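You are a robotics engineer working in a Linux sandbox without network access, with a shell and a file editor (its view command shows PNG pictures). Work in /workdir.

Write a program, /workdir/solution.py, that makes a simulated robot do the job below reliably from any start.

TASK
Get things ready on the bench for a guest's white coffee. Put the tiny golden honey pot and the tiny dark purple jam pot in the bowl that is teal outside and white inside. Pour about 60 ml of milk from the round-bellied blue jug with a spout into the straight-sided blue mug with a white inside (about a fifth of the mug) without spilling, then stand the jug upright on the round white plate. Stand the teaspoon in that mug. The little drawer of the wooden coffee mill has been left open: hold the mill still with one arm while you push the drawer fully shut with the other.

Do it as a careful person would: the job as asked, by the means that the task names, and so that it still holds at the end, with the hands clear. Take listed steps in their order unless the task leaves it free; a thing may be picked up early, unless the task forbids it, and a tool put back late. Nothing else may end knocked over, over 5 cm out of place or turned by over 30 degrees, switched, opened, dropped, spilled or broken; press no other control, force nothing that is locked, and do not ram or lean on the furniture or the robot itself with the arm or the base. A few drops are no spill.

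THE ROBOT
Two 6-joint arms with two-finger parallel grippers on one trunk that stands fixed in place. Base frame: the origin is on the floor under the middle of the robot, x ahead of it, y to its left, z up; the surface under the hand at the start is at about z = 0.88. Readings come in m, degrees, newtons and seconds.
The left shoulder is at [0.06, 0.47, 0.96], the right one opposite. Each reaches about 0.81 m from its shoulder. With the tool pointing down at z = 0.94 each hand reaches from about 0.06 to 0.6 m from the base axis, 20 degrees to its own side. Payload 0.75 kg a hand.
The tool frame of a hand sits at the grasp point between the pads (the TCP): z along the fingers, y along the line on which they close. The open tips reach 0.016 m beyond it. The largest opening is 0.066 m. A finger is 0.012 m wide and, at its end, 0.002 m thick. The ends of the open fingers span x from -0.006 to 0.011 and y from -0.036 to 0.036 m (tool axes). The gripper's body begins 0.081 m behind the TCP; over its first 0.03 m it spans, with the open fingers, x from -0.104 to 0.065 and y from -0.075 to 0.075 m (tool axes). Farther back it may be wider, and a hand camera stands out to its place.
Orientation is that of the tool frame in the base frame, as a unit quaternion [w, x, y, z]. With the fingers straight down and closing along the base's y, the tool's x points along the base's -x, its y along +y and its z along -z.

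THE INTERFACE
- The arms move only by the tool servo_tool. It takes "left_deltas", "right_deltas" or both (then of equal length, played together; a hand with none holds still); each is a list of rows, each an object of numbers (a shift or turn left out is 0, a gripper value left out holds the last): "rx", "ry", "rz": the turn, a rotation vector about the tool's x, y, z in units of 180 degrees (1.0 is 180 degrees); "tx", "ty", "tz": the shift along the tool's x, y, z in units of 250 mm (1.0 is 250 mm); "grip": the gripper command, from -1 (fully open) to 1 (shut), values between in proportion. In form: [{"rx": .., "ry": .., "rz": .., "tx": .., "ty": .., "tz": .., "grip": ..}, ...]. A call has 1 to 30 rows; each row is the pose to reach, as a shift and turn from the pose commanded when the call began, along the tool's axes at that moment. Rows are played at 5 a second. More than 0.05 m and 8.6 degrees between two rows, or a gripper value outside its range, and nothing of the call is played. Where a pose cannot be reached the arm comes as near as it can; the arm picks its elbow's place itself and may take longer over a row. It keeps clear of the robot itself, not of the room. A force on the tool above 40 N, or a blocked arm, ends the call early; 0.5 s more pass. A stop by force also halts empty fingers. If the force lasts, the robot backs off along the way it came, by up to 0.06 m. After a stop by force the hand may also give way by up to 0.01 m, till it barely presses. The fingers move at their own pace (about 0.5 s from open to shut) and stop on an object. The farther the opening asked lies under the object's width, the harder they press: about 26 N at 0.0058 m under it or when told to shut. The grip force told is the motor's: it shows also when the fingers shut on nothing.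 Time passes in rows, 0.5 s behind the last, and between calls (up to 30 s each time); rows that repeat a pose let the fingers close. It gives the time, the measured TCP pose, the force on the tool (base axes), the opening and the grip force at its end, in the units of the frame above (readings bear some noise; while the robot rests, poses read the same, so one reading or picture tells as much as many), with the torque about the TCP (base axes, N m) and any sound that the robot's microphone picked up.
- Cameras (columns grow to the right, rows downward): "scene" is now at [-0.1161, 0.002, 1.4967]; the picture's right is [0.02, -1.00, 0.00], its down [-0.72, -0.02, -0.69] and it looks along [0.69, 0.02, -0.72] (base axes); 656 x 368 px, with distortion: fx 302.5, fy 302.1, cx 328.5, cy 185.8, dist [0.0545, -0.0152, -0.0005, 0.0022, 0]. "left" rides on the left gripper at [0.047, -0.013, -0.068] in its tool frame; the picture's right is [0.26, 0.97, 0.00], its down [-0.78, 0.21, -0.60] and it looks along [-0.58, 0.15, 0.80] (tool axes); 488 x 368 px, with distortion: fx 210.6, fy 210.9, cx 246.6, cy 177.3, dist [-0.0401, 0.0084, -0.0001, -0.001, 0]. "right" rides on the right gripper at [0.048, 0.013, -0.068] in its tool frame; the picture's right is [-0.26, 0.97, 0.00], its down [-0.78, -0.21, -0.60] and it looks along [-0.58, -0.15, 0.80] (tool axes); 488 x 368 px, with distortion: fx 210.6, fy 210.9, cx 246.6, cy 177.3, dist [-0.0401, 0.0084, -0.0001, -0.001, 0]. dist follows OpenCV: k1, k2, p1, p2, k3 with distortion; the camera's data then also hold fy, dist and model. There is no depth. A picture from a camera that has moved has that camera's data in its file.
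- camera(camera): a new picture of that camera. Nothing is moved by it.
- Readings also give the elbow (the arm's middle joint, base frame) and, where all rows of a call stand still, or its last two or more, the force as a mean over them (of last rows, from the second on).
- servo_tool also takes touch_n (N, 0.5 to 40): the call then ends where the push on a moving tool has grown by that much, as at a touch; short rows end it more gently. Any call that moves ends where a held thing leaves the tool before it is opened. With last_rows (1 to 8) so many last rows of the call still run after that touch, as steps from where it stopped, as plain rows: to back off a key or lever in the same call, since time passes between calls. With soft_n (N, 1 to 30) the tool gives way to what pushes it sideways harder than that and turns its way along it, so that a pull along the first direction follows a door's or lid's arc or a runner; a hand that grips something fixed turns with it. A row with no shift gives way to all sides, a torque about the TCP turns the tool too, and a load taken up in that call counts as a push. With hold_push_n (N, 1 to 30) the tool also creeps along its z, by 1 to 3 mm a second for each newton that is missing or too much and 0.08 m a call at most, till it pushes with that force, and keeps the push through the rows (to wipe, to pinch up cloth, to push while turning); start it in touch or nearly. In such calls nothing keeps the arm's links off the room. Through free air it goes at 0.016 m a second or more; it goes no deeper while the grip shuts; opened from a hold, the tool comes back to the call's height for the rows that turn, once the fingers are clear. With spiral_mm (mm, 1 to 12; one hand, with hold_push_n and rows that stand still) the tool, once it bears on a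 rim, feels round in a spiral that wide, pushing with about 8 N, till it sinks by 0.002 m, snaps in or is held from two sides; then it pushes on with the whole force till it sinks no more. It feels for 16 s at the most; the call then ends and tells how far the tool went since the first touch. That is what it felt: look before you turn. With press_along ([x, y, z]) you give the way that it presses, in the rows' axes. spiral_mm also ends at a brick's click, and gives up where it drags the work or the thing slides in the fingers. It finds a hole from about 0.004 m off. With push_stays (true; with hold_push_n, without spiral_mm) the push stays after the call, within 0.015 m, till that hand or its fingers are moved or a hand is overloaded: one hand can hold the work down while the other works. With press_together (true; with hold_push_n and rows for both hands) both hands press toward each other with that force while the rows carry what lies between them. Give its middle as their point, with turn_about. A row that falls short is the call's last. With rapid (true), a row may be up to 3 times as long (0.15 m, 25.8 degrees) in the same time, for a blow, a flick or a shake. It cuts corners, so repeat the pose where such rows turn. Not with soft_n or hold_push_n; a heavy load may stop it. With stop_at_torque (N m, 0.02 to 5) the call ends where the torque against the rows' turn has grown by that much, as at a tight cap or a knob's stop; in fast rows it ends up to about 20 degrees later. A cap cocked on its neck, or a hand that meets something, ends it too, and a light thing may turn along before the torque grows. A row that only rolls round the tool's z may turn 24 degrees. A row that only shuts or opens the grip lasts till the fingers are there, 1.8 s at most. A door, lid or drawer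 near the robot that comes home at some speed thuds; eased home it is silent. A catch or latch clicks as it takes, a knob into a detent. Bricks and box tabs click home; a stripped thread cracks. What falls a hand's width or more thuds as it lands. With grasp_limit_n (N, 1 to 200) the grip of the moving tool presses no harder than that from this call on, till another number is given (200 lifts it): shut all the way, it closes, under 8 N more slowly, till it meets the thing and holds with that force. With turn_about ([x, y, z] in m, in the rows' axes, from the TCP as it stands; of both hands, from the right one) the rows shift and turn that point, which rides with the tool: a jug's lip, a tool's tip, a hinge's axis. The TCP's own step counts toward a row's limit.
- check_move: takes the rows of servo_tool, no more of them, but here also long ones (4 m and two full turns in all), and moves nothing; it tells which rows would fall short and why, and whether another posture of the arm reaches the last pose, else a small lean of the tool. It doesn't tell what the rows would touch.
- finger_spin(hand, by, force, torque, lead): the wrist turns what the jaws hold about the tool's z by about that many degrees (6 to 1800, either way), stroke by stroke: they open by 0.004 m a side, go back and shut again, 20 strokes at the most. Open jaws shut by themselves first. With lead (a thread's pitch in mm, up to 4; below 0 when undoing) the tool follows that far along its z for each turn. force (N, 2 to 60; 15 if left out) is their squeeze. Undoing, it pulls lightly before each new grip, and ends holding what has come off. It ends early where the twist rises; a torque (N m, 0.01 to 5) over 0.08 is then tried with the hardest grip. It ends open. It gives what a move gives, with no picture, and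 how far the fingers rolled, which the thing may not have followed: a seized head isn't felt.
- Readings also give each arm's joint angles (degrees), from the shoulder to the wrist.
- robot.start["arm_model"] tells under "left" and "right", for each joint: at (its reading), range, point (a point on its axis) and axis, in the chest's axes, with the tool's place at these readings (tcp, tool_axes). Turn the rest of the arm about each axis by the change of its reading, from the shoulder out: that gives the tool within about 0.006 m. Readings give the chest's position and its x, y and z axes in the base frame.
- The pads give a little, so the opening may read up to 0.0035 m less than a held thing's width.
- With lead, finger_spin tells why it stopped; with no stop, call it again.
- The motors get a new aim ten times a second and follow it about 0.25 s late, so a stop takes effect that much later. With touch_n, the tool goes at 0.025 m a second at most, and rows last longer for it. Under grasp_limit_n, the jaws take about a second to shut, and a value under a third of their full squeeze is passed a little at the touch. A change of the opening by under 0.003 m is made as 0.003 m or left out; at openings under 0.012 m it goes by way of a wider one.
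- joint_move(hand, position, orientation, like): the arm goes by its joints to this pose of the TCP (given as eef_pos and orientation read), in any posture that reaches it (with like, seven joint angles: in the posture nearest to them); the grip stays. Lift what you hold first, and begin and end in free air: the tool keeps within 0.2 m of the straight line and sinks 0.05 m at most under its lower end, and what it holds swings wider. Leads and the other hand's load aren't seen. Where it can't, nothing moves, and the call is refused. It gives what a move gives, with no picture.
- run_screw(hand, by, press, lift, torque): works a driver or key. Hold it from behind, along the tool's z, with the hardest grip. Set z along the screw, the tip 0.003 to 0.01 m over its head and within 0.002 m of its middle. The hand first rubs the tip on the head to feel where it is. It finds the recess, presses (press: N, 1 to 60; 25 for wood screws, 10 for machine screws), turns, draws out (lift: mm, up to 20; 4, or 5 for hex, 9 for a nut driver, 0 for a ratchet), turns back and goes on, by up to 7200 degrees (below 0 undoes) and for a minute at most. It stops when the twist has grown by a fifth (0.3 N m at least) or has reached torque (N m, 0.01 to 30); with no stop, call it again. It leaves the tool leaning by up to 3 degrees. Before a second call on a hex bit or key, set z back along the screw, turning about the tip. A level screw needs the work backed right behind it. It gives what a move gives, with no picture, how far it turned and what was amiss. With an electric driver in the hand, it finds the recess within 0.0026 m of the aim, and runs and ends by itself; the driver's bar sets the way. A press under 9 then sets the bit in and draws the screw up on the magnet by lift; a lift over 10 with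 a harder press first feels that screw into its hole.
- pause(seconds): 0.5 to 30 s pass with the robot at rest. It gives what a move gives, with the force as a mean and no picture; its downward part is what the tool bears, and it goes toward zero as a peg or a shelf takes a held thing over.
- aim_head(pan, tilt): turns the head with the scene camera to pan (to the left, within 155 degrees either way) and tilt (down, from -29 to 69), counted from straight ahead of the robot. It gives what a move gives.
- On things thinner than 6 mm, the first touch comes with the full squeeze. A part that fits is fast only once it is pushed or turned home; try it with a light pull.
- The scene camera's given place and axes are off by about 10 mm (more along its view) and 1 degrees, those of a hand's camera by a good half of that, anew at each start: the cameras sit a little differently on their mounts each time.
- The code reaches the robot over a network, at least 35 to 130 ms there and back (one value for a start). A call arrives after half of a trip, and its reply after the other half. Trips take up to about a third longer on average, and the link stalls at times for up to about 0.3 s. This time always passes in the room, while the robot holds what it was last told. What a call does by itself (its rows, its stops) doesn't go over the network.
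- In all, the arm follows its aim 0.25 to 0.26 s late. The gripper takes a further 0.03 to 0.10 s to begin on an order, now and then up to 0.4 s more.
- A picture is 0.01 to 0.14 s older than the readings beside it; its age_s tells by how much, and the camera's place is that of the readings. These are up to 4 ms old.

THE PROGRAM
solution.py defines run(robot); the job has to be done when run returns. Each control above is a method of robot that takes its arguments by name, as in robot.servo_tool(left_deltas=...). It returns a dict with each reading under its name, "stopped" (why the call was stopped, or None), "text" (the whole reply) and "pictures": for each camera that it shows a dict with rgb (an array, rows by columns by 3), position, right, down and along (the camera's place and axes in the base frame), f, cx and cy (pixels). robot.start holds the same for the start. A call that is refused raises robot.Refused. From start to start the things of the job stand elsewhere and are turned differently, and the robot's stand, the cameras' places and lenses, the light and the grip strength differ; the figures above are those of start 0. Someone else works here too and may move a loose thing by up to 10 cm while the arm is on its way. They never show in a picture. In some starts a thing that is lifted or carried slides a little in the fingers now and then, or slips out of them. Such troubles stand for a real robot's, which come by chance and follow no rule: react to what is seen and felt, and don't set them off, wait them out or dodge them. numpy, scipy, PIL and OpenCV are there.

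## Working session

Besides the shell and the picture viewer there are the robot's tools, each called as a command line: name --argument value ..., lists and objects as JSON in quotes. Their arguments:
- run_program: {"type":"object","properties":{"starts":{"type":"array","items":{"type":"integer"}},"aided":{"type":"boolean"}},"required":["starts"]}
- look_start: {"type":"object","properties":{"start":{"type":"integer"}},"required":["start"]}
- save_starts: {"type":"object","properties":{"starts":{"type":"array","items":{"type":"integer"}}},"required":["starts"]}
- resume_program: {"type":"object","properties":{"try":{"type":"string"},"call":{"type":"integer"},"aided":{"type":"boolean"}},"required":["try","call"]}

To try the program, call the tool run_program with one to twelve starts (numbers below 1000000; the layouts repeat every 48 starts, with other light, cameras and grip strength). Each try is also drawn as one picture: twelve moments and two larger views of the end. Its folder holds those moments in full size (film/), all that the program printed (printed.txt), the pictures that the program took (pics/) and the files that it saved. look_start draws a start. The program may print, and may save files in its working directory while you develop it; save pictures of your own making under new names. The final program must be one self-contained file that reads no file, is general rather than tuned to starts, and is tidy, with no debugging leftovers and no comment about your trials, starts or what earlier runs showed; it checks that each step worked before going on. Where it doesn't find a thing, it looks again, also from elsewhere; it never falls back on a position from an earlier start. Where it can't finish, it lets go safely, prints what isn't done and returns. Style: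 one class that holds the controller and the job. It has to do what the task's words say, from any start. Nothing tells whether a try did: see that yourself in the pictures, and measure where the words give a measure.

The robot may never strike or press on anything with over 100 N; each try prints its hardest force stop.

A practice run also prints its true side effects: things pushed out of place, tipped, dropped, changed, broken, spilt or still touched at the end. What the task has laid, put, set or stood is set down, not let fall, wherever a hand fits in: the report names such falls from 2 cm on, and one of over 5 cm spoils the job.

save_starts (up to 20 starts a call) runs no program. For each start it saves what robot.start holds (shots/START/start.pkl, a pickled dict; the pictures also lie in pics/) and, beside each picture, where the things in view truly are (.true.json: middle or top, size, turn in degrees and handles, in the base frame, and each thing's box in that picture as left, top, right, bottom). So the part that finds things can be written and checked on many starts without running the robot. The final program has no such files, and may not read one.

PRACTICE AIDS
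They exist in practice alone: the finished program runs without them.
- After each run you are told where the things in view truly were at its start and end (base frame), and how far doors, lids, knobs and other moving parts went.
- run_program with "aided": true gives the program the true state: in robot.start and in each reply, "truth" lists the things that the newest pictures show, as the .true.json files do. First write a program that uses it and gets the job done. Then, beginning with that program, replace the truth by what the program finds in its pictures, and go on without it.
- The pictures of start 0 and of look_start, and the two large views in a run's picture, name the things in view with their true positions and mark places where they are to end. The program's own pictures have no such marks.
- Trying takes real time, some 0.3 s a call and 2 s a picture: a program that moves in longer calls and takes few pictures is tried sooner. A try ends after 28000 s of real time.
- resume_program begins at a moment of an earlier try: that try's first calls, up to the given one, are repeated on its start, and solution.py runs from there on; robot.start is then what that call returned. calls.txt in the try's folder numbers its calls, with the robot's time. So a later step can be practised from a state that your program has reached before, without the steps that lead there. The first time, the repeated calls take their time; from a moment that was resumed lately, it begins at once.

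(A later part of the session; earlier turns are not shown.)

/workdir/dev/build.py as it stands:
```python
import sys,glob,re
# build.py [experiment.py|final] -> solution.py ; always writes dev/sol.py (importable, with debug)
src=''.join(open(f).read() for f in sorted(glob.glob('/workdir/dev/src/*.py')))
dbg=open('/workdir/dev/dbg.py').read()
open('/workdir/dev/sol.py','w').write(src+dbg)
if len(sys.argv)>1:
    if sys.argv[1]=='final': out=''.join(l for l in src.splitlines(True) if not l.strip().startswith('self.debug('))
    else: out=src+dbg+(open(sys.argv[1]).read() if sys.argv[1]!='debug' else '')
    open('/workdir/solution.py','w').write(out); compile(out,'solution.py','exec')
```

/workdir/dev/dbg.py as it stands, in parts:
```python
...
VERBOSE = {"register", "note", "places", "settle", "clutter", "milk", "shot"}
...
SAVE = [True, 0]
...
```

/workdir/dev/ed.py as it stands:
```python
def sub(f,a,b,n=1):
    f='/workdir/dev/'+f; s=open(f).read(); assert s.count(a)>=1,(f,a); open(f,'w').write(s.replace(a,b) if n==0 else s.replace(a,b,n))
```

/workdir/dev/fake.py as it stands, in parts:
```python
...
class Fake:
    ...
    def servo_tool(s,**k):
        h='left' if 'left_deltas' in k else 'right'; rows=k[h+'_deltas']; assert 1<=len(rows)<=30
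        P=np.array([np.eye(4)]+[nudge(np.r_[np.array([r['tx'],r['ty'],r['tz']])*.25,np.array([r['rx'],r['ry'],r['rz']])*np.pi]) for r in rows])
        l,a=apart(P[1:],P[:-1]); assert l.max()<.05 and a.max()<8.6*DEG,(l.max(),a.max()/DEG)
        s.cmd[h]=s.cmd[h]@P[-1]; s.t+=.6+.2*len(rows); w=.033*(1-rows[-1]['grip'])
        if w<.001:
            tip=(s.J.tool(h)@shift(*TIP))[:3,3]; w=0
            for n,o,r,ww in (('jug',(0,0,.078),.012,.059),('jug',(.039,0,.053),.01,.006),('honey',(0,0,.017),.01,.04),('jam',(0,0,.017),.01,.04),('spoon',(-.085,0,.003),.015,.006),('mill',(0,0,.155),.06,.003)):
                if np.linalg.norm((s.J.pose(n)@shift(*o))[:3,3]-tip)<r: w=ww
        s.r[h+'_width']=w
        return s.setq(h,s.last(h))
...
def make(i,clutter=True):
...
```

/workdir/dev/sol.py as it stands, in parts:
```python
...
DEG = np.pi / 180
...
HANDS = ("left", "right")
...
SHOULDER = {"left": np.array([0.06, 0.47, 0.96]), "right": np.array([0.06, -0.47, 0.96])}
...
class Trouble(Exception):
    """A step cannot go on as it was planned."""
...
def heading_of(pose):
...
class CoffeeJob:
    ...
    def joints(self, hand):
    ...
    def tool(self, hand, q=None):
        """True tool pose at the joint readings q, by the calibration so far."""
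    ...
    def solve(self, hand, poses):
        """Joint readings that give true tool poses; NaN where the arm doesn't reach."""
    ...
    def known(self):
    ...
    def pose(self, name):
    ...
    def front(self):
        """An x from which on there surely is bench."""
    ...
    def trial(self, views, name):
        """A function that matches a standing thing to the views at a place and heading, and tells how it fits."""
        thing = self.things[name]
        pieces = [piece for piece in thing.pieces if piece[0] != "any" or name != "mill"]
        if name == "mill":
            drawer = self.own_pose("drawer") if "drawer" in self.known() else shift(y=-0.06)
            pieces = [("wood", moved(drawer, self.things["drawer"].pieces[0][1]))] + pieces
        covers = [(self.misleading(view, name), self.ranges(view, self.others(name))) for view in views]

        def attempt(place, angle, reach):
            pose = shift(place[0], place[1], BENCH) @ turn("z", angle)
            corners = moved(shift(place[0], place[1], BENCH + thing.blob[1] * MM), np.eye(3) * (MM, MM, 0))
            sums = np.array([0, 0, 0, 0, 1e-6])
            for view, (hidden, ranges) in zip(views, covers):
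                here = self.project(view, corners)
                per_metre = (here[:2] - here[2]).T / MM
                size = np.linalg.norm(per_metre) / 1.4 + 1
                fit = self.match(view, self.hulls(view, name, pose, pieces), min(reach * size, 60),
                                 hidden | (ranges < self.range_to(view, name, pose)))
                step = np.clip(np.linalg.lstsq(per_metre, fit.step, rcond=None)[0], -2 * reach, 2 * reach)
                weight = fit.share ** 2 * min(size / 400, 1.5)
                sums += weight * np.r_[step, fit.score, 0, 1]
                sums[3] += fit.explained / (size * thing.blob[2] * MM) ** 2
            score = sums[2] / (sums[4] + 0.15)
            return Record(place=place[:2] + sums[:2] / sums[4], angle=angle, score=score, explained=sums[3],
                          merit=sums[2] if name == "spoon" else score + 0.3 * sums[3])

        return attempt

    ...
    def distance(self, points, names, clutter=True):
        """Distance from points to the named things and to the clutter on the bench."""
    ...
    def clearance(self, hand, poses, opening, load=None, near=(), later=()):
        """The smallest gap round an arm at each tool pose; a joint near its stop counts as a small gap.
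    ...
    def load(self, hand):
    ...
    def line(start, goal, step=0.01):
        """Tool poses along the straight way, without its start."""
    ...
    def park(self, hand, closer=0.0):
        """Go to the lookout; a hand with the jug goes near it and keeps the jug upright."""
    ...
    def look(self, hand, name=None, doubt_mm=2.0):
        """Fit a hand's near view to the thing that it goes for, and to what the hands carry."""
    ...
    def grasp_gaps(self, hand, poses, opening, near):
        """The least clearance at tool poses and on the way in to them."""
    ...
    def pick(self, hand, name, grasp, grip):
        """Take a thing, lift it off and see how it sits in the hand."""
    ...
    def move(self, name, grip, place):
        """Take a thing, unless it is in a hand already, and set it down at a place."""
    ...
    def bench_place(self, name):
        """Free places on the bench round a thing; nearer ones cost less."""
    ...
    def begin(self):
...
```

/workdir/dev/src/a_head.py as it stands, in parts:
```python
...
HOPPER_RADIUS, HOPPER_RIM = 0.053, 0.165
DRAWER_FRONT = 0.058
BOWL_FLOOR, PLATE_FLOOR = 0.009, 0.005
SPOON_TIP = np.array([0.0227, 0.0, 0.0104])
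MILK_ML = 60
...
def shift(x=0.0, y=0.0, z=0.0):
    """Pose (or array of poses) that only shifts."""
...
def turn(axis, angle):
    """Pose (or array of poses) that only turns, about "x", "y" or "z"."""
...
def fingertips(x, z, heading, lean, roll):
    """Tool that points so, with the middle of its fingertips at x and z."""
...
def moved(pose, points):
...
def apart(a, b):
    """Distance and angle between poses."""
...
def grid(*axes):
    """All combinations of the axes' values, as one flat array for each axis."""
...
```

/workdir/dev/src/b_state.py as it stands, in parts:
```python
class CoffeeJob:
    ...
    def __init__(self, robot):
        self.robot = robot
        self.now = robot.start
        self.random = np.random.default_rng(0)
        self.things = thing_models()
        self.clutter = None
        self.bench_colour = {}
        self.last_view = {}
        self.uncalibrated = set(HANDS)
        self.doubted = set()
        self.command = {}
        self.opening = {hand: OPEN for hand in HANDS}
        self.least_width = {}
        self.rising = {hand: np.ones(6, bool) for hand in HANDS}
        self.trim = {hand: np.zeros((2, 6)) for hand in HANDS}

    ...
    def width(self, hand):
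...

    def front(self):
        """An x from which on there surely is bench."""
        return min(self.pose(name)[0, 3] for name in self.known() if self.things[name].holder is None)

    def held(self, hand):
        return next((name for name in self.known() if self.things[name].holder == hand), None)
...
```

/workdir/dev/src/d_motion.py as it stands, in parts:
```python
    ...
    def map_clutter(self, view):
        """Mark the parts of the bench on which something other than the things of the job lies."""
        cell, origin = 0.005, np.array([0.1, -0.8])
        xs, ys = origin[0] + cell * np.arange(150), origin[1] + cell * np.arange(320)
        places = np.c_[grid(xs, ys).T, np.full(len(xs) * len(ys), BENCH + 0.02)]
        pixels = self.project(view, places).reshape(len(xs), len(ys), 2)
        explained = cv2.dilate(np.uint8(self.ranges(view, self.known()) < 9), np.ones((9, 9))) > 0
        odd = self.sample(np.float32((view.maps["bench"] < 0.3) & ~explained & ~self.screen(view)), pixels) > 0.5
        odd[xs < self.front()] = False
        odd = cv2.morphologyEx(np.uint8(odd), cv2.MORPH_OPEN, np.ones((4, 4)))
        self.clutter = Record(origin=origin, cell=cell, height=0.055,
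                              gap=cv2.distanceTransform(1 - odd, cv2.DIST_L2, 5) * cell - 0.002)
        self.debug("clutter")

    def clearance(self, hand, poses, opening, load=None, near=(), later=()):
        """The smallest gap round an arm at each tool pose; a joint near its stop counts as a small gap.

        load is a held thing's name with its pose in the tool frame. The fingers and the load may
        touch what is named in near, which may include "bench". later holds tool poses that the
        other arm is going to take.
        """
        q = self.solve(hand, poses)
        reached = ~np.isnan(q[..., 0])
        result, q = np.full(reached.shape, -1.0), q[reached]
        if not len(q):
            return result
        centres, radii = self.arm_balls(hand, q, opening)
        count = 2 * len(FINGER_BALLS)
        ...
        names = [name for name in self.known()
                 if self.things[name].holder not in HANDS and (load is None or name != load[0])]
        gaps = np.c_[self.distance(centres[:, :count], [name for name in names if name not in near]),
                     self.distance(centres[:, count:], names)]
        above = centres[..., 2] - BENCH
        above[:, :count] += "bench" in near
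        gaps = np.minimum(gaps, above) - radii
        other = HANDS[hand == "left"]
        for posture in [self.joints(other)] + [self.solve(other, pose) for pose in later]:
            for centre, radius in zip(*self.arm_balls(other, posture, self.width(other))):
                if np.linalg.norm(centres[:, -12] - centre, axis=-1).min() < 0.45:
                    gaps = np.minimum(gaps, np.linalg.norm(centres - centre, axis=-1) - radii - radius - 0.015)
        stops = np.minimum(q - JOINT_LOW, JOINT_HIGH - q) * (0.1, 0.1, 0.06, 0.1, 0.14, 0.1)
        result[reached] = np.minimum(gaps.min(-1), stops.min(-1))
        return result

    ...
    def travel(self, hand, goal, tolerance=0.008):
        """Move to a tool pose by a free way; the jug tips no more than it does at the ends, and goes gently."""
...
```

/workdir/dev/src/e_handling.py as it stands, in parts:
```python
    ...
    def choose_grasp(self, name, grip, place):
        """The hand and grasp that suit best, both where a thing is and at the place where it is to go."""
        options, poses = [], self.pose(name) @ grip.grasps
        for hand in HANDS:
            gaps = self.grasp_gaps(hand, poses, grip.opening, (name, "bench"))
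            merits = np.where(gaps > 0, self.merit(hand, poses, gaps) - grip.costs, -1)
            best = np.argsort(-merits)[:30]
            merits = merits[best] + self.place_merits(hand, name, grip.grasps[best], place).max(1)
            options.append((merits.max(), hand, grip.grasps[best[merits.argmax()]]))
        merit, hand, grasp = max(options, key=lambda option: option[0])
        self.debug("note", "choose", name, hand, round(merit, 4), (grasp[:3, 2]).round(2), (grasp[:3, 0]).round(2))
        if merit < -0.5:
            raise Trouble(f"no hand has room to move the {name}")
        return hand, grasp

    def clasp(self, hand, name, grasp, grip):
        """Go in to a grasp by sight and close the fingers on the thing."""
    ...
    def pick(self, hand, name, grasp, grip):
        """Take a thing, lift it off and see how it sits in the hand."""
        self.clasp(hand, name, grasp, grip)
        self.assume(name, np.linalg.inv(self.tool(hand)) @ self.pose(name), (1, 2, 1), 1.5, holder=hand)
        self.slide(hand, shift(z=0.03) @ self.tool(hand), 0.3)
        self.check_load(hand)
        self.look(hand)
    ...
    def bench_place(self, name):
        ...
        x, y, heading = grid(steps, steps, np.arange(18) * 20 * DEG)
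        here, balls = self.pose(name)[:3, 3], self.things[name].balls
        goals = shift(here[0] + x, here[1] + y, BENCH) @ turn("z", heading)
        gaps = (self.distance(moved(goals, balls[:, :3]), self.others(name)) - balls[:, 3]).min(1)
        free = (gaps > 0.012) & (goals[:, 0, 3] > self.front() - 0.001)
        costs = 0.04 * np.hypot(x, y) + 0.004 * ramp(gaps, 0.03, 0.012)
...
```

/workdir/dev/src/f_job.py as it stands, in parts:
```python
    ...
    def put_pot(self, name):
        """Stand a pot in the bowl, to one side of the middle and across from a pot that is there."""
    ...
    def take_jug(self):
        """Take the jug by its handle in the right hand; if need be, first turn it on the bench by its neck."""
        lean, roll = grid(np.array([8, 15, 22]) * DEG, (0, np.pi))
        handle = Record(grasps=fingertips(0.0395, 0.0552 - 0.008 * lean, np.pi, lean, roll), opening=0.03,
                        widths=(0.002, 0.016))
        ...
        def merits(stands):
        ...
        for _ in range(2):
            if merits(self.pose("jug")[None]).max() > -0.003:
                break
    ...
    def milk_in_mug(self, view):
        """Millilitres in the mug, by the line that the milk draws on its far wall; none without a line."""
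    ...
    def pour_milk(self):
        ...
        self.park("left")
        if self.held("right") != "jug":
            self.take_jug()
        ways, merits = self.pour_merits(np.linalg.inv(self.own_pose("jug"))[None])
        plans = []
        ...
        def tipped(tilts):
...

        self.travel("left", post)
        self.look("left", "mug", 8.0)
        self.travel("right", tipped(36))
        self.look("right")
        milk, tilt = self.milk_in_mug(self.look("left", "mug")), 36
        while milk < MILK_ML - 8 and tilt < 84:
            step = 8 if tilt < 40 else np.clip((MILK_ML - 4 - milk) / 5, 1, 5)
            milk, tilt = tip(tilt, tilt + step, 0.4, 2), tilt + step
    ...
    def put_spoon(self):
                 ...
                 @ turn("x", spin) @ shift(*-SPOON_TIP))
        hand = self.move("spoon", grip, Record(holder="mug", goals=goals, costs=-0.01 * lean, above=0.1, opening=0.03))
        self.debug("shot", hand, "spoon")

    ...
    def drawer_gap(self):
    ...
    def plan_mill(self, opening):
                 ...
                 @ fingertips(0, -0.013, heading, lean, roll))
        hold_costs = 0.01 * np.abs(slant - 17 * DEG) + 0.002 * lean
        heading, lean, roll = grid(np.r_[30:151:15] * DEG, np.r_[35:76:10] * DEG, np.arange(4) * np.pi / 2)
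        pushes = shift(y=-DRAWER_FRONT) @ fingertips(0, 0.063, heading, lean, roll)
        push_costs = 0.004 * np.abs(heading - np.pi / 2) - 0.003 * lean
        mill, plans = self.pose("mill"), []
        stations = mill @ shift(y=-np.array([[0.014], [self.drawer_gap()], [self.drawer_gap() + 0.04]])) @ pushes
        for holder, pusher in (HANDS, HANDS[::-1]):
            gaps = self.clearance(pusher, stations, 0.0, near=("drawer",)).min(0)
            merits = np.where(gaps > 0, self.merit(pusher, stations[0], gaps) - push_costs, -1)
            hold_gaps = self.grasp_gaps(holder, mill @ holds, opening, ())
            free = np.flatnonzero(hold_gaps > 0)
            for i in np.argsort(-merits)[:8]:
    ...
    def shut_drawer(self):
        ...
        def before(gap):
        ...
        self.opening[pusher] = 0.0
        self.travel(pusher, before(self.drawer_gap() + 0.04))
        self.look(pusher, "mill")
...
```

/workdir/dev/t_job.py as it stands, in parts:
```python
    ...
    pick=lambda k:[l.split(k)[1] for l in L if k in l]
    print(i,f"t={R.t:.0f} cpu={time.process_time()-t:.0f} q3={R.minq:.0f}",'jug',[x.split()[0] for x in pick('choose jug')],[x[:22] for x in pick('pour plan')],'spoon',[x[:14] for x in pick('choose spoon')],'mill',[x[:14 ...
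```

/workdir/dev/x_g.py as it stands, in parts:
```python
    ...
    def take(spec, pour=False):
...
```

```bash
cd /workdir/dev; export OMP_NUM_THREADS=1 OPENBLAS_NUM_THREADS=1; (python3 t_job.py $(seq 0 23) > j1.txt 2>&1 &); python3 t_job.py $(seq 24 47) > j2.txt 2>&1; sleep 15; cat j1.txt j2.txt | sed "s/'//g; s/\] \[ 0\.//g; s/ \[\]//g; s/  */ /g" | cut -c1-250
```

```text
0 t=197 cpu=5 q3=34 jug [left0045 [30. 0., 0.0045 [30. 0.] spoon [ left 0.0296 mill [ 0.0244 left [ the right arm has no free way] 
1 t=159 cpu=3 q3=37 jug [0094 [320. -16.] [0] spoon [ left 0.0296 mill [ 0.0243 left 
2 t=149 cpu=2 q3=29 jug [ -0.001 [310. -8.] [ ] spoon [ right 0.0304 ] mill [ 0.0251 left 
3 t=265 cpu=4 q3=18 jug [right0033 [0. 0.33] spoon [ left 0.0296 mill [ 0.0095 left [, 0.0095 left [, 0.0095 left [, 0.0095 left [, 0.0095 left [ the right arm does not reach] Not done: shut the mills drawer.
4 t=171 cpu=3 q3=32 jug [ -0.0004 [320. 0.] [, -0.0004 [320. 0.] spoon [ left 0.0291 mill [ 0.0221 left [ the right arm has no free way] 
5 t=174 cpu=2 q3=29 jug [left] [ -0.0012 [320. -8.] spoon [ left 0.0292 mill [ 0.0259 left 
6 t=170 cpu=2 q3=33 jug [right0054 [330. -16.] [ ] spoon [ right 0.0297 ] mill [ 0.0259 left 
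Traceback (most recent call last):
 File "/workdir/dev/t_job.py", line 7, in <module>
 with contextlib.redirect_stdout(o): J.run()
 ~~~~~^^
 File "/workdir/dev/sol.py", line 1502, in run
 if not self.attempt(step, 5):
 ~~~~~~~~~~~~^^^^^^^^^
 File "/workdir/dev/sol.py", line 1474, in attempt
 action()
 ~~~~~~^^
 File "/workdir/dev/sol.py", line 1324, in pour_milk
 self.take_jug()
 ~~~~~~~~~~~~~^^
 File "/workdir/dev/sol.py", line 1269, in take_jug
 self.look(self.move("jug", neck, place), "jug")
 ~~~~~~~~~^^^^^^^^^^^^^^^^^^^^
 File "/workdir/dev/sol.py", line 1195, in move
 self.set_down(name, place)
 ~~~~~~~~~~~~~^^^^^^^^^^^^^
 File "/workdir/dev/sol.py", line 1169, in set_down
 if merits.max() < -0.5:
 ~~~~~~~~~~^^
ValueError: zero-size array to reduction operation maximum which has no identity
24 t=168 cpu=3 q3=33 jug [right007 [320. 0.] [ 0] spoon [ left 0.0294 mill [ 0.0271 left 
25 t=172 cpu=3 q3=51 jug [left01 [160. 8.] [0.3] spoon [ right 0.0275 ] mill [ 0.017 right 
26 t=164 cpu=3 q3=37 jug [right0085 [10. 0.] spoon [ left 0.0294 mill [ 0.0204 right ] 
27 t=177 cpu=3 q3=34 jug [left005 [320. -24.] [0.] spoon [ left 0.0295 mill [ 0.0256 left 
28 t=171 cpu=4 q3=36 jug [right0102 [10. 0.] [0.3] spoon [ left 0.0294 mill [ 0.0267 left 
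29 t=182 cpu=2 q3=42 jug [left] [ -0.0026 [310. -32.] spoon [ left 0.0292 mill [ 0.0229 left 
30 t=139 cpu=4 q3=37 jug [left] spoon [ left 0.0291 mill [ 0.0242 left [ there is no room to pour] Not done: pour the milk.
31 t=169 cpu=3 q3=28 jug [left0123 [160. 8.] [0] spoon [ left 0.0295 mill [ 0.0251 left 
32 t=146 cpu=2 q3=36 jug [0053 [310. 0.] [0] spoon [ right 0.0296 ] mill [ 0.0245 left 
33 t=165 cpu=2 q3=38 jug [0041 [30. 0.] spoon [ left 0.0291 mill [ 0.026 left [[] 
34 t=150 cpu=3 q3=43 jug [011 [160. 0.] [0.] spoon [ right 0.0254 ] mill [ 0.0256 left 
35 t=160 cpu=3 q3=32 jug [0026 [310. 0.] [0] spoon [ left 0.0295 mill [ 0.0202 left 
36 t=178 cpu=2 q3=29 jug [left] [ -0.0012 [320. -8.] spoon [ left 0.0292 mill [ 0.0259 left 
37 t=141 cpu=3 q3=40 jug [left0122 [160. 8.] [0] spoon [ left 0.0295 mill [ there is no room for both hands at the mill] Not done: shut the mills drawer.
38 t=181 cpu=3 q3=29 jug [left] [ -0.001 [310. -8.] [ ] spoon [ left 0.0292 mill [ 0.0259 left 
39 t=139 cpu=5 q3=35 jug [right] spoon [ left 0.0294 mill [ 0.0271 left [ there is no room to pour] Not done: pour the milk.
40 t=166 cpu=3 q3=34 jug [right0116 [320. 0.] [0] spoon [ left 0.0295 mill [ 0.0271 left 
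41 t=175 cpu=3 q3=41 jug [left0065 [310. -16.] [0] spoon [ left 0.0295 mill [ 0.0266 left 
42 t=125 cpu=2 q3=44 jug [006 [320. -16.] [ 0] spoon [ left 0.0292 mill [ there is no room for both hands at the mill] Not done: shut the mills drawer.
43 t=174 cpu=3 q3=37 jug [left0083 [310. -16.] [0] spoon [ left 0.0296 mill [ 0.0234 left 
44 t=158 cpu=3 q3=34 jug [ -0.0007 [330. -16.] spoon [ left 0.0296 mill [ 0.0188 left 
45 t=151 cpu=2 q3=39 jug [ -0.0016 [330. 0.] spoon [ right 0.0292 ] mill [ 0.0269 right ] 
46 t=176 cpu=2 q3=29 jug [left] [ -0.0012 [320. -8.] spoon [ left 0.0292 mill [ 0.0259 left 
47 t=138 cpu=2 q3=35 jug [left] [ -0.0018 [320. -24.] spoon [ left 0.0294 mill [ there is no room for both hands at the mill] Not done: shut the mills drawer.
```

```bash
cd /workdir/dev; cat > t_m.py <<'E'
from fake import *
sol.VERBOSE.clear(); sol.SAVE[0]=False
for i in range(48):
    J,R=make(i); J.begin(); m=J.pose('mill')
    print(i,m[:2,3].round(2),round(heading_of(m)/DEG-90),[round(np.hypot(*(m[:3,3]-SHOULDER[h])[:2]),2) for h in HANDS],end=' | ' if i%3<2 else '\n')
E
python3 t_m.py; python3 m.py v.png 2 1 ../shots/7/pics/*scene.png ../shots/37/pics/*scene.png ../shots/42/pics/*scene.png ../shots/47/pics/*scene.png 2>&1 | tail -1; ls ../shots/7 ../shots/7/*/ | head
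```

```text
0 [0.55 0.03] -191 [np.float64(0.66), np.float64(0.7)] | 1 [0.58 0.11] -154 [np.float64(0.63), np.float64(0.78)] | 2 [0.57 0.06] -152 [np.float64(0.66), np.float64(0.74)]
3 [0.51 0.06] -115 [np.float64(0.6), np.float64(0.69)] | 4 [0.58 0.01] -153 [np.float64(0.7), np.float64(0.71)] | 5 [0.55 0.06] -180 [np.float64(0.64), np.float64(0.72)]
6 [0.55 0.06] -180 [np.float64(0.64), np.float64(0.72)] | 7 [0.6  0.06] -180 [np.float64(0.68), np.float64(0.76)] | 8 [0.54 0.05] -214 [np.float64(0.64), np.float64(0.71)]
9 [0.5  0.01] -180 [np.float64(0.64), np.float64(0.65)] | 10 [0.55 0.12] -110 [np.float64(0.6), np.float64(0.76)] | 11 [0.52 0.07] -164 [np.float64(0.61), np.float64(0.71)]
12 [0.55 0.11] -180 [np.float64(0.61), np.float64(0.76)] | 13 [ 0.52 -0.03] -249 [np.float64(0.68), np.float64(0.64)] | 14 [ 0.57 -0.05] -111 [np.float64(0.73), np.float64(0.66)]
15 [ 0.53 -0.02] -183 [np.float64(0.68), np.float64(0.65)] | 16 [0.5  0.08] -186 [np.float64(0.59), np.float64(0.7)] | 17 [0.57 0.06] -127 [np.float64(0.65), np.float64(0.73)]
18 [0.6  0.11] -180 [np.float64(0.65), np.float64(0.79)] | 19 [0.52 0.05] -204 [np.float64(0.62), np.float64(0.69)] | 20 [0.5  0.11] -180 [np.float64(0.57), np.float64(0.73)]
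21 [0.52 0.07] -163 [np.float64(0.61), np.float64(0.71)] | 22 [0.56 0.11] -243 [np.float64(0.61), np.float64(0.77)] | 23 [0.61 0.1 ] -111 [np.float64(0.66), np.float64(0.79)]
24 [0.45 0.06] -180 [np.float64(0.57), np.float64(0.66)] | 25 [0.55 0.04] -246 [np.float64(0.65), np.float64(0.71)] | 26 [0.51 0.08] -254 [np.float64(0.6), np.float64(0.71)]
27 [0.55 0.11] -180 [np.float64(0.61), np.float64(0.76)] | 28 [0.49 0.03] -175 [np.float64(0.61), np.float64(0.66)] | 29 [0.6  0.11] -180 [np.float64(0.65), np.float64(0.79)]
30 [ 0.59 -0.02] -193 [np.float64(0.72), np.float64(0.7)] | 31 [0.53 0.06] -184 [np.float64(0.62), np.float64(0.71)] | 32 [0.56 0.06] -182 [np.float64(0.65), np.float64(0.73)]
33 [0.5  0.01] -180 [np.float64(0.64), np.float64(0.65)] | 34 [0.51 0.07] -189 [np.float64(0.6), np.float64(0.7)] | 35 [0.55 0.11] -207 [np.float64(0.6), np.float64(0.76)]
36 [0.55 0.06] -180 [np.float64(0.64), np.float64(0.72)] | 37 [0.64 0.12] -200 [np.float64(0.67), np.float64(0.83)] | 38 [0.55 0.06] -180 [np.float64(0.64), np.float64(0.72)]
39 [0.45 0.06] -180 [np.float64(0.57), np.float64(0.66)] | 40 [0.45 0.06] -180 [np.float64(0.57), np.float64(0.66)] | 41 [0.54 0.1 ] -159 [np.float64(0.61), np.float64(0.74)]
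42 [0.59 0.07] -242 [np.float64(0.66), np.float64(0.76)] | 43 [0.57 0.09] -194 [np.float64(0.64), np.float64(0.75)] | 44 [0.61 0.11] -206 [np.float64(0.66), np.float64(0.8)]
45 [ 0.45 -0.04] -180 [np.float64(0.64), np.float64(0.58)] | 46 [0.55 0.06] -180 [np.float64(0.64), np.float64(0.72)] | 47 [0.6  0.11] -215 [np.float64(0.65), np.float64(0.8)]
../shots/7:
pics
start.pkl

../shots/7/pics/:
000_left.json
000_left.png
000_left.true.json
000_right.json
000_right.png
```

```bash
cd /workdir/dev; python3 - <<'E'
from ed import sub
sub('src/f_job.py','''        hold_costs = 0.01 * np.abs(slant - 17 * DEG) + 0.002 * lean
''','''        hold_costs = 0.01 * np.abs(slant - 17 * DEG) + 0.002 * lean
        side, heading, lean, roll = grid(np.arange(4) * np.pi / 2, np.r_[-45:46:15] * DEG, np.r_[60:91:10] * DEG,
                                         (np.pi / 2, -np.pi / 2))
        corners = turn("z", side + np.pi / 4) @ fingertips(MILL_CORNER, MILL_LID, np.pi + heading, lean, roll)
        hold_costs = np.r_[hold_costs, 0.012 + 0.003 * np.abs(heading) - 0.004 * lean]
        checks, holds = np.r_[holds, corners @ shift(z=-0.016)], np.r_[holds, corners]
''')
sub('src/f_job.py','''            hold_gaps = self.grasp_gaps(holder, mill @ holds, opening, ())
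''','''            merits[np.isnan(self.solve(pusher, mill @ shift(y=0.014) @ pushes)[:, 0])] = -1
            hold_gaps = self.grasp_gaps(holder, mill @ checks, opening, ())
''')
sub('src/a_head.py','DRAWER_FRONT = 0.058','MILL_CORNER, MILL_LID, DRAWER_FRONT = 0.084, 0.104, 0.058')
sub('src/f_job.py','''        self.travel("left", post)
        self.look("left", "mug", 8.0)
        self.travel("right", tipped(36))
        self.look("right")
        milk, tilt = self.milk_in_mug(self.look("left", "mug")), 36
''','''        self.travel("right", tipped(36))
        self.look("right")
        self.travel("left", post)
        milk, tilt = self.milk_in_mug(self.look("left", "mug", 8.0)), 36
''')
sub('src/d_motion.py','[self.joints(other)] + [self.solve(other, pose) for pose in later]','self.solve(other, later) if len(later) else [self.joints(other)]')
sub('src/d_motion.py','''later holds tool poses that the
        other arm is going to take.''','''later holds tool poses at
        which the other arm is going to be, if not where it is.''')
sub('t_job.py','''    print(i,f''','''    n=lambda k,c:' '.join(x.strip()[:c] for x in pick(k))
    print(i,f"t={R.t:.0f} cpu={time.process_time()-t:.0f} q3={R.minq:.0f}",'J',n('choose jug',1),n('pour plan',21).split(']')[0],'S',n('choose spoon',1),'M',n('mill plan',9)[:20],*sorted(set(pick('TROUBLE'))),L[-1] if L[-1]!='All done.' else '',flush=True)
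    if 0: print(i,f''')
E
python3 build.py; export OMP_NUM_THREADS=1 OPENBLAS_NUM_THREADS=1; python3 t_job.py 37 42 47 3 30 39 0 4; python3 t_job.py 37 v | grep "mill plan"
cat > t_x.py <<'E'
from fake import *
sol.VERBOSE.clear(); sol.SAVE[0]=False
J,R=make(7); J.begin(); print(J.front(), [(n,J.pose(n)[:2,3].round(2)) for n in J.known()]); p=J.bench_place('jug'); print(len(p.goals))
cv2.imwrite('v1.png',cv2.resize(np.uint8(np.clip(J.clutter.gap * 3000, 0, 255))[::-1, ::-1],None,fx=2,fy=2))
E
python3 t_x.py; python3 m.py v.png 2 1 ../shots/7/pics/000_scene.png v1.png ../shots/37/pics/000_scene.png ../shots/47/pics/000_scene.png
```

```text
37 t=213 cpu=4 q3=40 J l 0.0122 [160.   8. S l M 0.016 rig 0.016 rig   the mill is not between the fingers Not done: shut the mill's drawer.
42 t=189 cpu=3 q3=40 J  0.0072 [330. -16. S l M 0.0166 ri 0.0166 ri   the mill is not between the fingers Not done: shut the mill's drawer.
47 t=208 cpu=3 q3=41 J l 0.0057 [310. -24. S l M 0.0168 ri 0.0168 ri   the mill is not between the fingers Not done: shut the mill's drawer.
3 t=136 cpu=3 q3=34 J r 0.0116 [320.   0. S l M   there is no room for both hands at the mill Not done: shut the mill's drawer.
30 t=169 cpu=3 q3=37 J l 0.0111 [340.  -8. S l M 0.0242 le 
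39 t=169 cpu=3 q3=35 J r 0.0132 [20. -8. S l M 0.0271 le 
0 t=175 cpu=4 q3=34 J l 0.0131 [30. -8. S l M 0.0244 le 
4 t=157 cpu=2 q3=32 J  0.0077 [330.   0. S l M 0.0221 le 
 t=140.4 mill plan 0.016 right [[-0.837, 0.224, -0.5], [0.072, -0.065, 0.112]] [[-1.0, 0.0, -0.0], [-0.0, 0.26, 0.97], [0.0, 0.97, -0.26]]
 t=155.0 mill plan 0.016 right [[-0.837, 0.224, -0.5], [0.072, -0.065, 0.112]] [[-1.0, 0.0, -0.0], [-0.0, 0.26, 0.97], [0.0, 0.97, -0.26]]
 t=169.6 mill plan 0.016 right [[-0.837, 0.224, -0.5], [0.072, -0.065, 0.112]] [[-1.0, 0.0, -0.0], [-0.0, 0.26, 0.97], [0.0, 0.97, -0.26]]
 t=184.2 mill plan 0.016 right [[-0.837, 0.224, -0.5], [0.072, -0.065, 0.112]] [[-1.0, 0.0, -0.0], [-0.0, 0.26, 0.97], [0.0, 0.97, -0.26]]
 t=198.6 mill plan 0.016 right [[-0.837, 0.224, -0.5], [0.072, -0.065, 0.112]] [[-1.0, 0.0, -0.0], [-0.0, 0.26, 0.97], [0.0, 0.97, -0.26]]
0.40606271127805454 [('plate', array([ 0.51, -0.31])), ('bowl', array([0.47, 0.44])), ('mug', array([ 0.53, -0.13])), ('jug', array([0.41, 0.03])), ('mill', array([0.6 , 0.06])), ('drawer', array([0.54, 0.06])), ('honey', array([0.58, 0.21])), ('jam', array([0.48, 0.14])), ('spoon', array([ 0.42, -0.2 ]))]
22
```

View /workdir/dev/v.png

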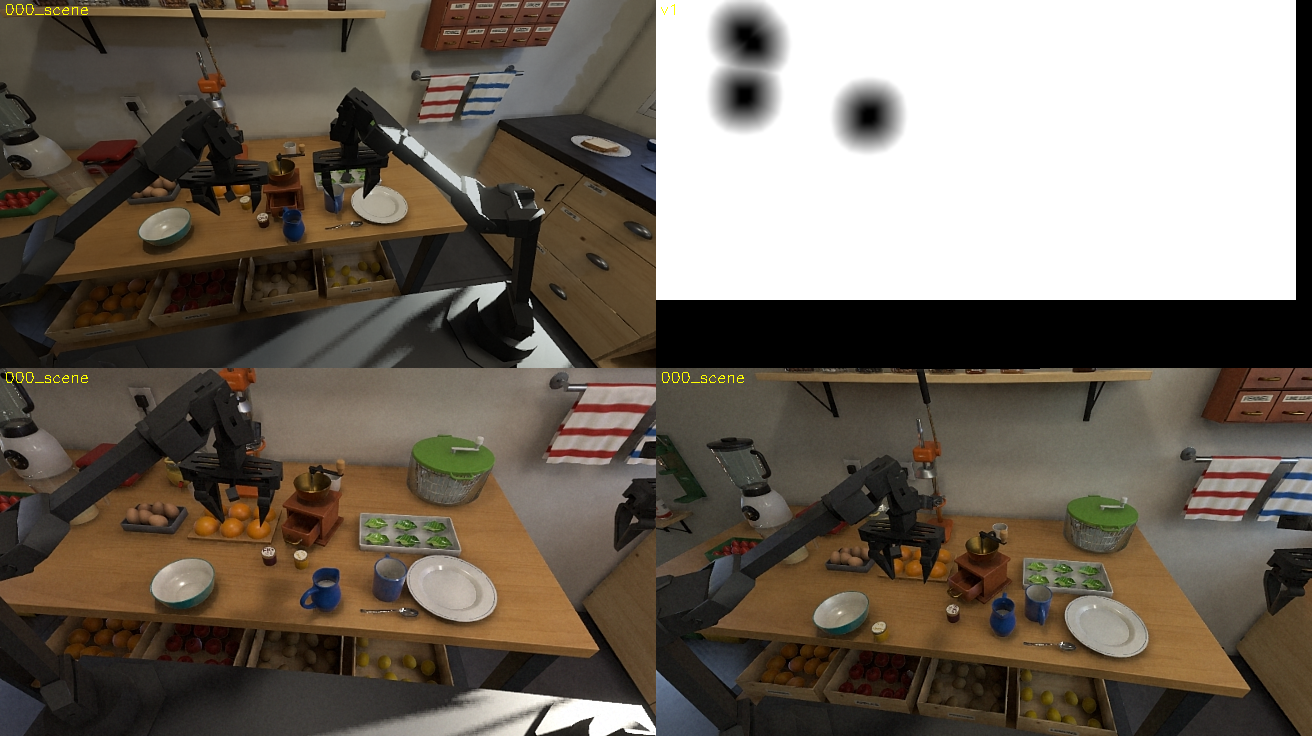

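```bash
cd /workdir/dev; python3 - <<'E'
from ed import sub
sub('src/b_state.py','''    def front(self):
        """An x from which on there surely is bench."""
        return min(self.pose(name)[0, 3] for name in self.known() if self.things[name].holder is None)

''','')
sub('src/b_state.py','        self.clutter = None\n','        self.clutter = None\n        self.bench_front = np.inf\n')
sub('src/d_motion.py','        odd[xs < self.front()] = False\n','''        self.bench_front = min([self.bench_front] + [self.pose(name)[0, 3] for name in self.known()
                                                     if self.things[name].holder is None])
        odd[xs < self.bench_front] = False
''')
sub('src/e_handling.py','self.front() - 0.001','self.bench_front - 0.005')
sub('src/e_handling.py','here, balls = self.pose(name)[:3, 3], self.things[name].balls','''thing = self.things[name]
        here, balls = thing.taken_from if thing.holder in HANDS else self.pose(name)[:3, 3], thing.balls''')
sub('src/e_handling.py','''        self.clasp(hand, name, grasp, grip)
''','''        self.clasp(hand, name, grasp, grip)
        self.things[name].taken_from = self.pose(name)[:3, 3]
''')
sub('src/e_handling.py','''        if merits.max() < -0.5:
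            raise Trouble(f"there is no room to set''','''        if merits.max(initial=-1) < -0.5:
            raise Trouble(f"there is no room to set''')
sub('src/e_handling.py','grip.grasps[best], place).max(1)','grip.grasps[best], place).max(1, initial=-1)')
sub('src/f_job.py','''        lean, roll = grid(np.array([8, 15, 22]) * DEG, (0, np.pi))
''','''        if self.held("right") == "jug" and self.width("right") < 0.02:
            return
        lean, roll = grid(np.array([8, 15, 22]) * DEG, (0, np.pi))
''')
sub('src/f_job.py','''        if self.held("right") != "jug":
            self.take_jug()
''','''        self.take_jug()
''',0)
sub('src/f_job.py','if merits(self.pose("jug")[None]).max() > -0.003:','if self.things["jug"].holder not in HANDS and merits(self.pose("jug")[None]).max() > -0.003:')
sub('fake.py',"('mill',(0,0,.155),.06,.003))","('mill',(0,0,.155),.06,.003),('mill',(0,0,.104),.09,.01))")
E
python3 build.py; export OMP_NUM_THREADS=1 OPENBLAS_NUM_THREADS=1; python3 t_job.py 7 v | cut -c1-200 | sed -n 9,30p;  python3 t_job.py 3 v | tail -14 | head -5; python3 m.py v.png 2 1 ../shots/3/pics/000_scene.png ../shots/23/pics/000_scene.png
```

```text
 t=39.8 STEP pour the milk
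 t=43.0 prospects [0.0055 0.0056 0.0073 0.0074 0.0092 0.009 ]
 t=43.0 choose jug left 0.0465 [ 0.57  0.   -0.82] [0.82 0.   0.57]
 t=49.6 gripped jug 0.059 0.0
At 51 s: the left arm has no free way.
 t=50.8 TROUBLE the left arm has no free way
 t=55.4 prospects [0.0055 0.0056 0.0073 0.0074 0.0092 0.009 ]
 t=67.0 set down jug [406.1  -7.2 878. ] [-0.  0.  1.]
 t=74.0 handle grasps [ 0.0093 -1.      0.0112 -1.      0.0131 -1.    ]
 t=79.4 gripped jug 0.006 0.0
 t=80.6 pour plan 0.003 [320. -32.] [ 0.501 -0.038  1.164]
The mug holds about 54 ml of milk.
 t=120.2 STEP stand the jug on the plate
 t=125.6 set down jug [ 0. -0.  3.] [-0. -0.  1.]
 t=128.2 STEP stand the teaspoon in the mug
 t=128.2 choose spoon left 0.0289 [ 0.64  0.   -0.77] [-0.77  0.   -0.64]
 t=134.4 gripped spoon 0.006 0.0
 t=145.2 set down spoon [-9.3  5.4 31.9] [ 0.8  -0.46 -0.37]
 t=147.8 STEP shut the mill's drawer
 t=157.2 mill plan 0.0239 left [[0.63, 0.383, -0.676], [0.005, -0.054, 0.165]] [[0.97, 0.26, 0.0], [0.07, -0.25, -0.97], [-0.25, 0.93, -0.26]]
 t=162.8 gripped mill 0.01 0.0
 t=173.4 pushed 0.005 -0.005
 t=123.4 set down spoon [-8.5  6.1 28. ] [ 0.87 -0.5   0.  ]
 t=126.0 STEP shut the mill's drawer
At 136 s: there is no room for both hands at the mill.
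 t=135.6 TROUBLE there is no room for both hands at the mill
At 136 s: there is no room for both hands at the mill.
```

View /workdir/dev/v.png

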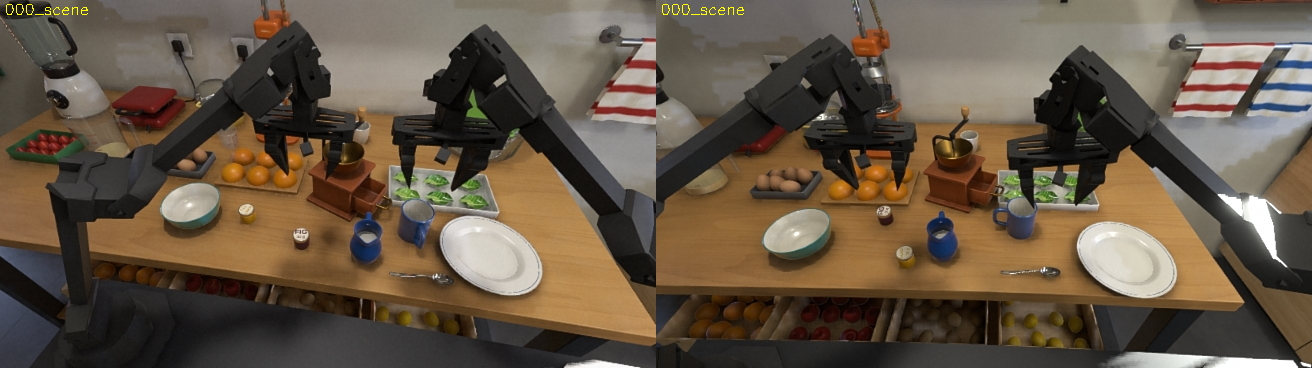

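```bash
cd /workdir/dev; python3 - <<'E'
from ed import sub
sub('src/f_job.py','''        heading, lean, roll = grid(np.r_[30:151:15] * DEG, np.r_[35:76:10] * DEG, np.arange(4) * np.pi / 2)
        pushes = shift(y=-DRAWER_FRONT) @ fingertips(0, 0.063, heading, lean, roll)
        push_costs = 0.004 * np.abs(heading - np.pi / 2) - 0.003 * lean
''','''        along, heading, lean, roll = grid((-0.028, 0, 0.028), np.r_[15:166:15] * DEG, np.r_[30:71:10] * DEG,
                                          np.arange(8) * 45 * DEG)
        pushes = shift(y=-DRAWER_FRONT) @ fingertips(along, 0.063, heading, lean, roll)
        push_costs = 0.1 * np.abs(along) - 0.012 * np.sin(heading) * np.sin(lean)
''')
sub('src/f_job.py','[self.drawer_gap() + 0.04]','[self.drawer_gap() + 0.025]')
sub('src/f_job.py','before(self.drawer_gap() + 0.04)','before(self.drawer_gap() + 0.025)')
sub('src/f_job.py','''        hand = self.move("spoon", grip, Record(holder="mug", goals=goals, costs=-0.01 * lean, above=0.1, opening=0.03))
''','''        costs = -0.01 * lean
        if "mill" in self.known():
            ends = moved(self.pose("mug") @ goals, SPOON_END[None])[:, 0]
            costs = costs - 0.06 * self.distance(ends, ["mill"], clutter=False).clip(0, 0.25)
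        hand = self.move("spoon", grip, Record(holder="mug", goals=goals, costs=costs, above=0.1, opening=0.03))
''')
sub('src/a_head.py','SPOON_TIP = np.array([0.0227, 0.0, 0.0104])','SPOON_TIP, SPOON_END = np.array([[0.0227, 0.0, 0.0104], [-0.1164, 0.0, 0.003]])')
E
python3 build.py; export OMP_NUM_THREADS=1 OPENBLAS_NUM_THREADS=1; python3 t_job.py 3 10 23 14 17
cat > t_x.py <<'E'
from fake import *
sol.VERBOSE.clear(); sol.SAVE[0]=False
J,R=make(7); J.begin(); J.put_pot('honey'); J.put_pot('jam'); J.park('left')
r=J.route
def route(h,g,upright=False):
    try: return r(h,g,upright)
    except Trouble:
        print((J.joints(h)/DEG).round(), (J.solve(h,g)/DEG).round(), J.tool(h)[:3,3].round(3), g[:3,3].round(3), apart(J.tool(h),g), J.clearance(h,np.array([J.tool(h),g]),.06,J.load(h)))
        for z in (0,.03,.06,.1): print(J.clearance(h,shift(z=z)@J.line(J.tool(h),g,.02),.06,J.load(h)).round(3))
        raise
J.route=route
J.take_jug()
E
python3 t_x.py 2>&1 | grep -v "^ \|Trace"
```

```text
3 t=168 cpu=3 q3=25 J r 0.0116 [320.   0. S l M 0.0263 le 
10 t=160 cpu=3 q3=22 J  0.0087 [320. -24. S l M 0.0247 le 
23 t=142 cpu=3 q3=41 J l 0.0099 [320. -16. S l M   there is no room for both hands at the mill Not done: shut the mill's drawer.
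14 t=166 cpu=3 q3=35 J r 0.0064 [40.  0. S r M 0.0279 le 
17 t=149 cpu=3 q3=45 J  0.0124 [160.   8. S r M 0.0289 le 
[-65.  41.  45.  35.  91.  94.] [ -42.   45.   37.  -34.   90. -105.] [0.398 0.024 0.998] [0.411 0.001 1.008] (np.float64(0.028744505339826566), np.float64(2.4958208303398344)) [-0.001       0.02020511]
[-0.     0.     0.003  0.003  0.006  0.01   0.012  0.013  0.014 -1.    -1.     0.013  0.02   0.021  0.023  0.024  0.025  0.026  0.027  0.02 ]
[ 0.017  0.017  0.017  0.018  0.019  0.02   0.021  0.022  0.017 -1.    -1.     0.011  0.029  0.03   0.032  0.033  0.034  0.032  0.022  0.007]
[ 0.019  0.028  0.034  0.039  0.04   0.041  0.042  0.032  0.015 -1.    -1.     0.009  0.027  0.043  0.043  0.038  0.031  0.022  0.009 -1.   ]
[-1.     0.01   0.021  0.028  0.033  0.037  0.04   0.028  0.012 -1.    -1.     0.007  0.023  0.036  0.031  0.025  0.015 -1.    -1.    -1.   ]
sol.Trouble: the left arm has no free way
```

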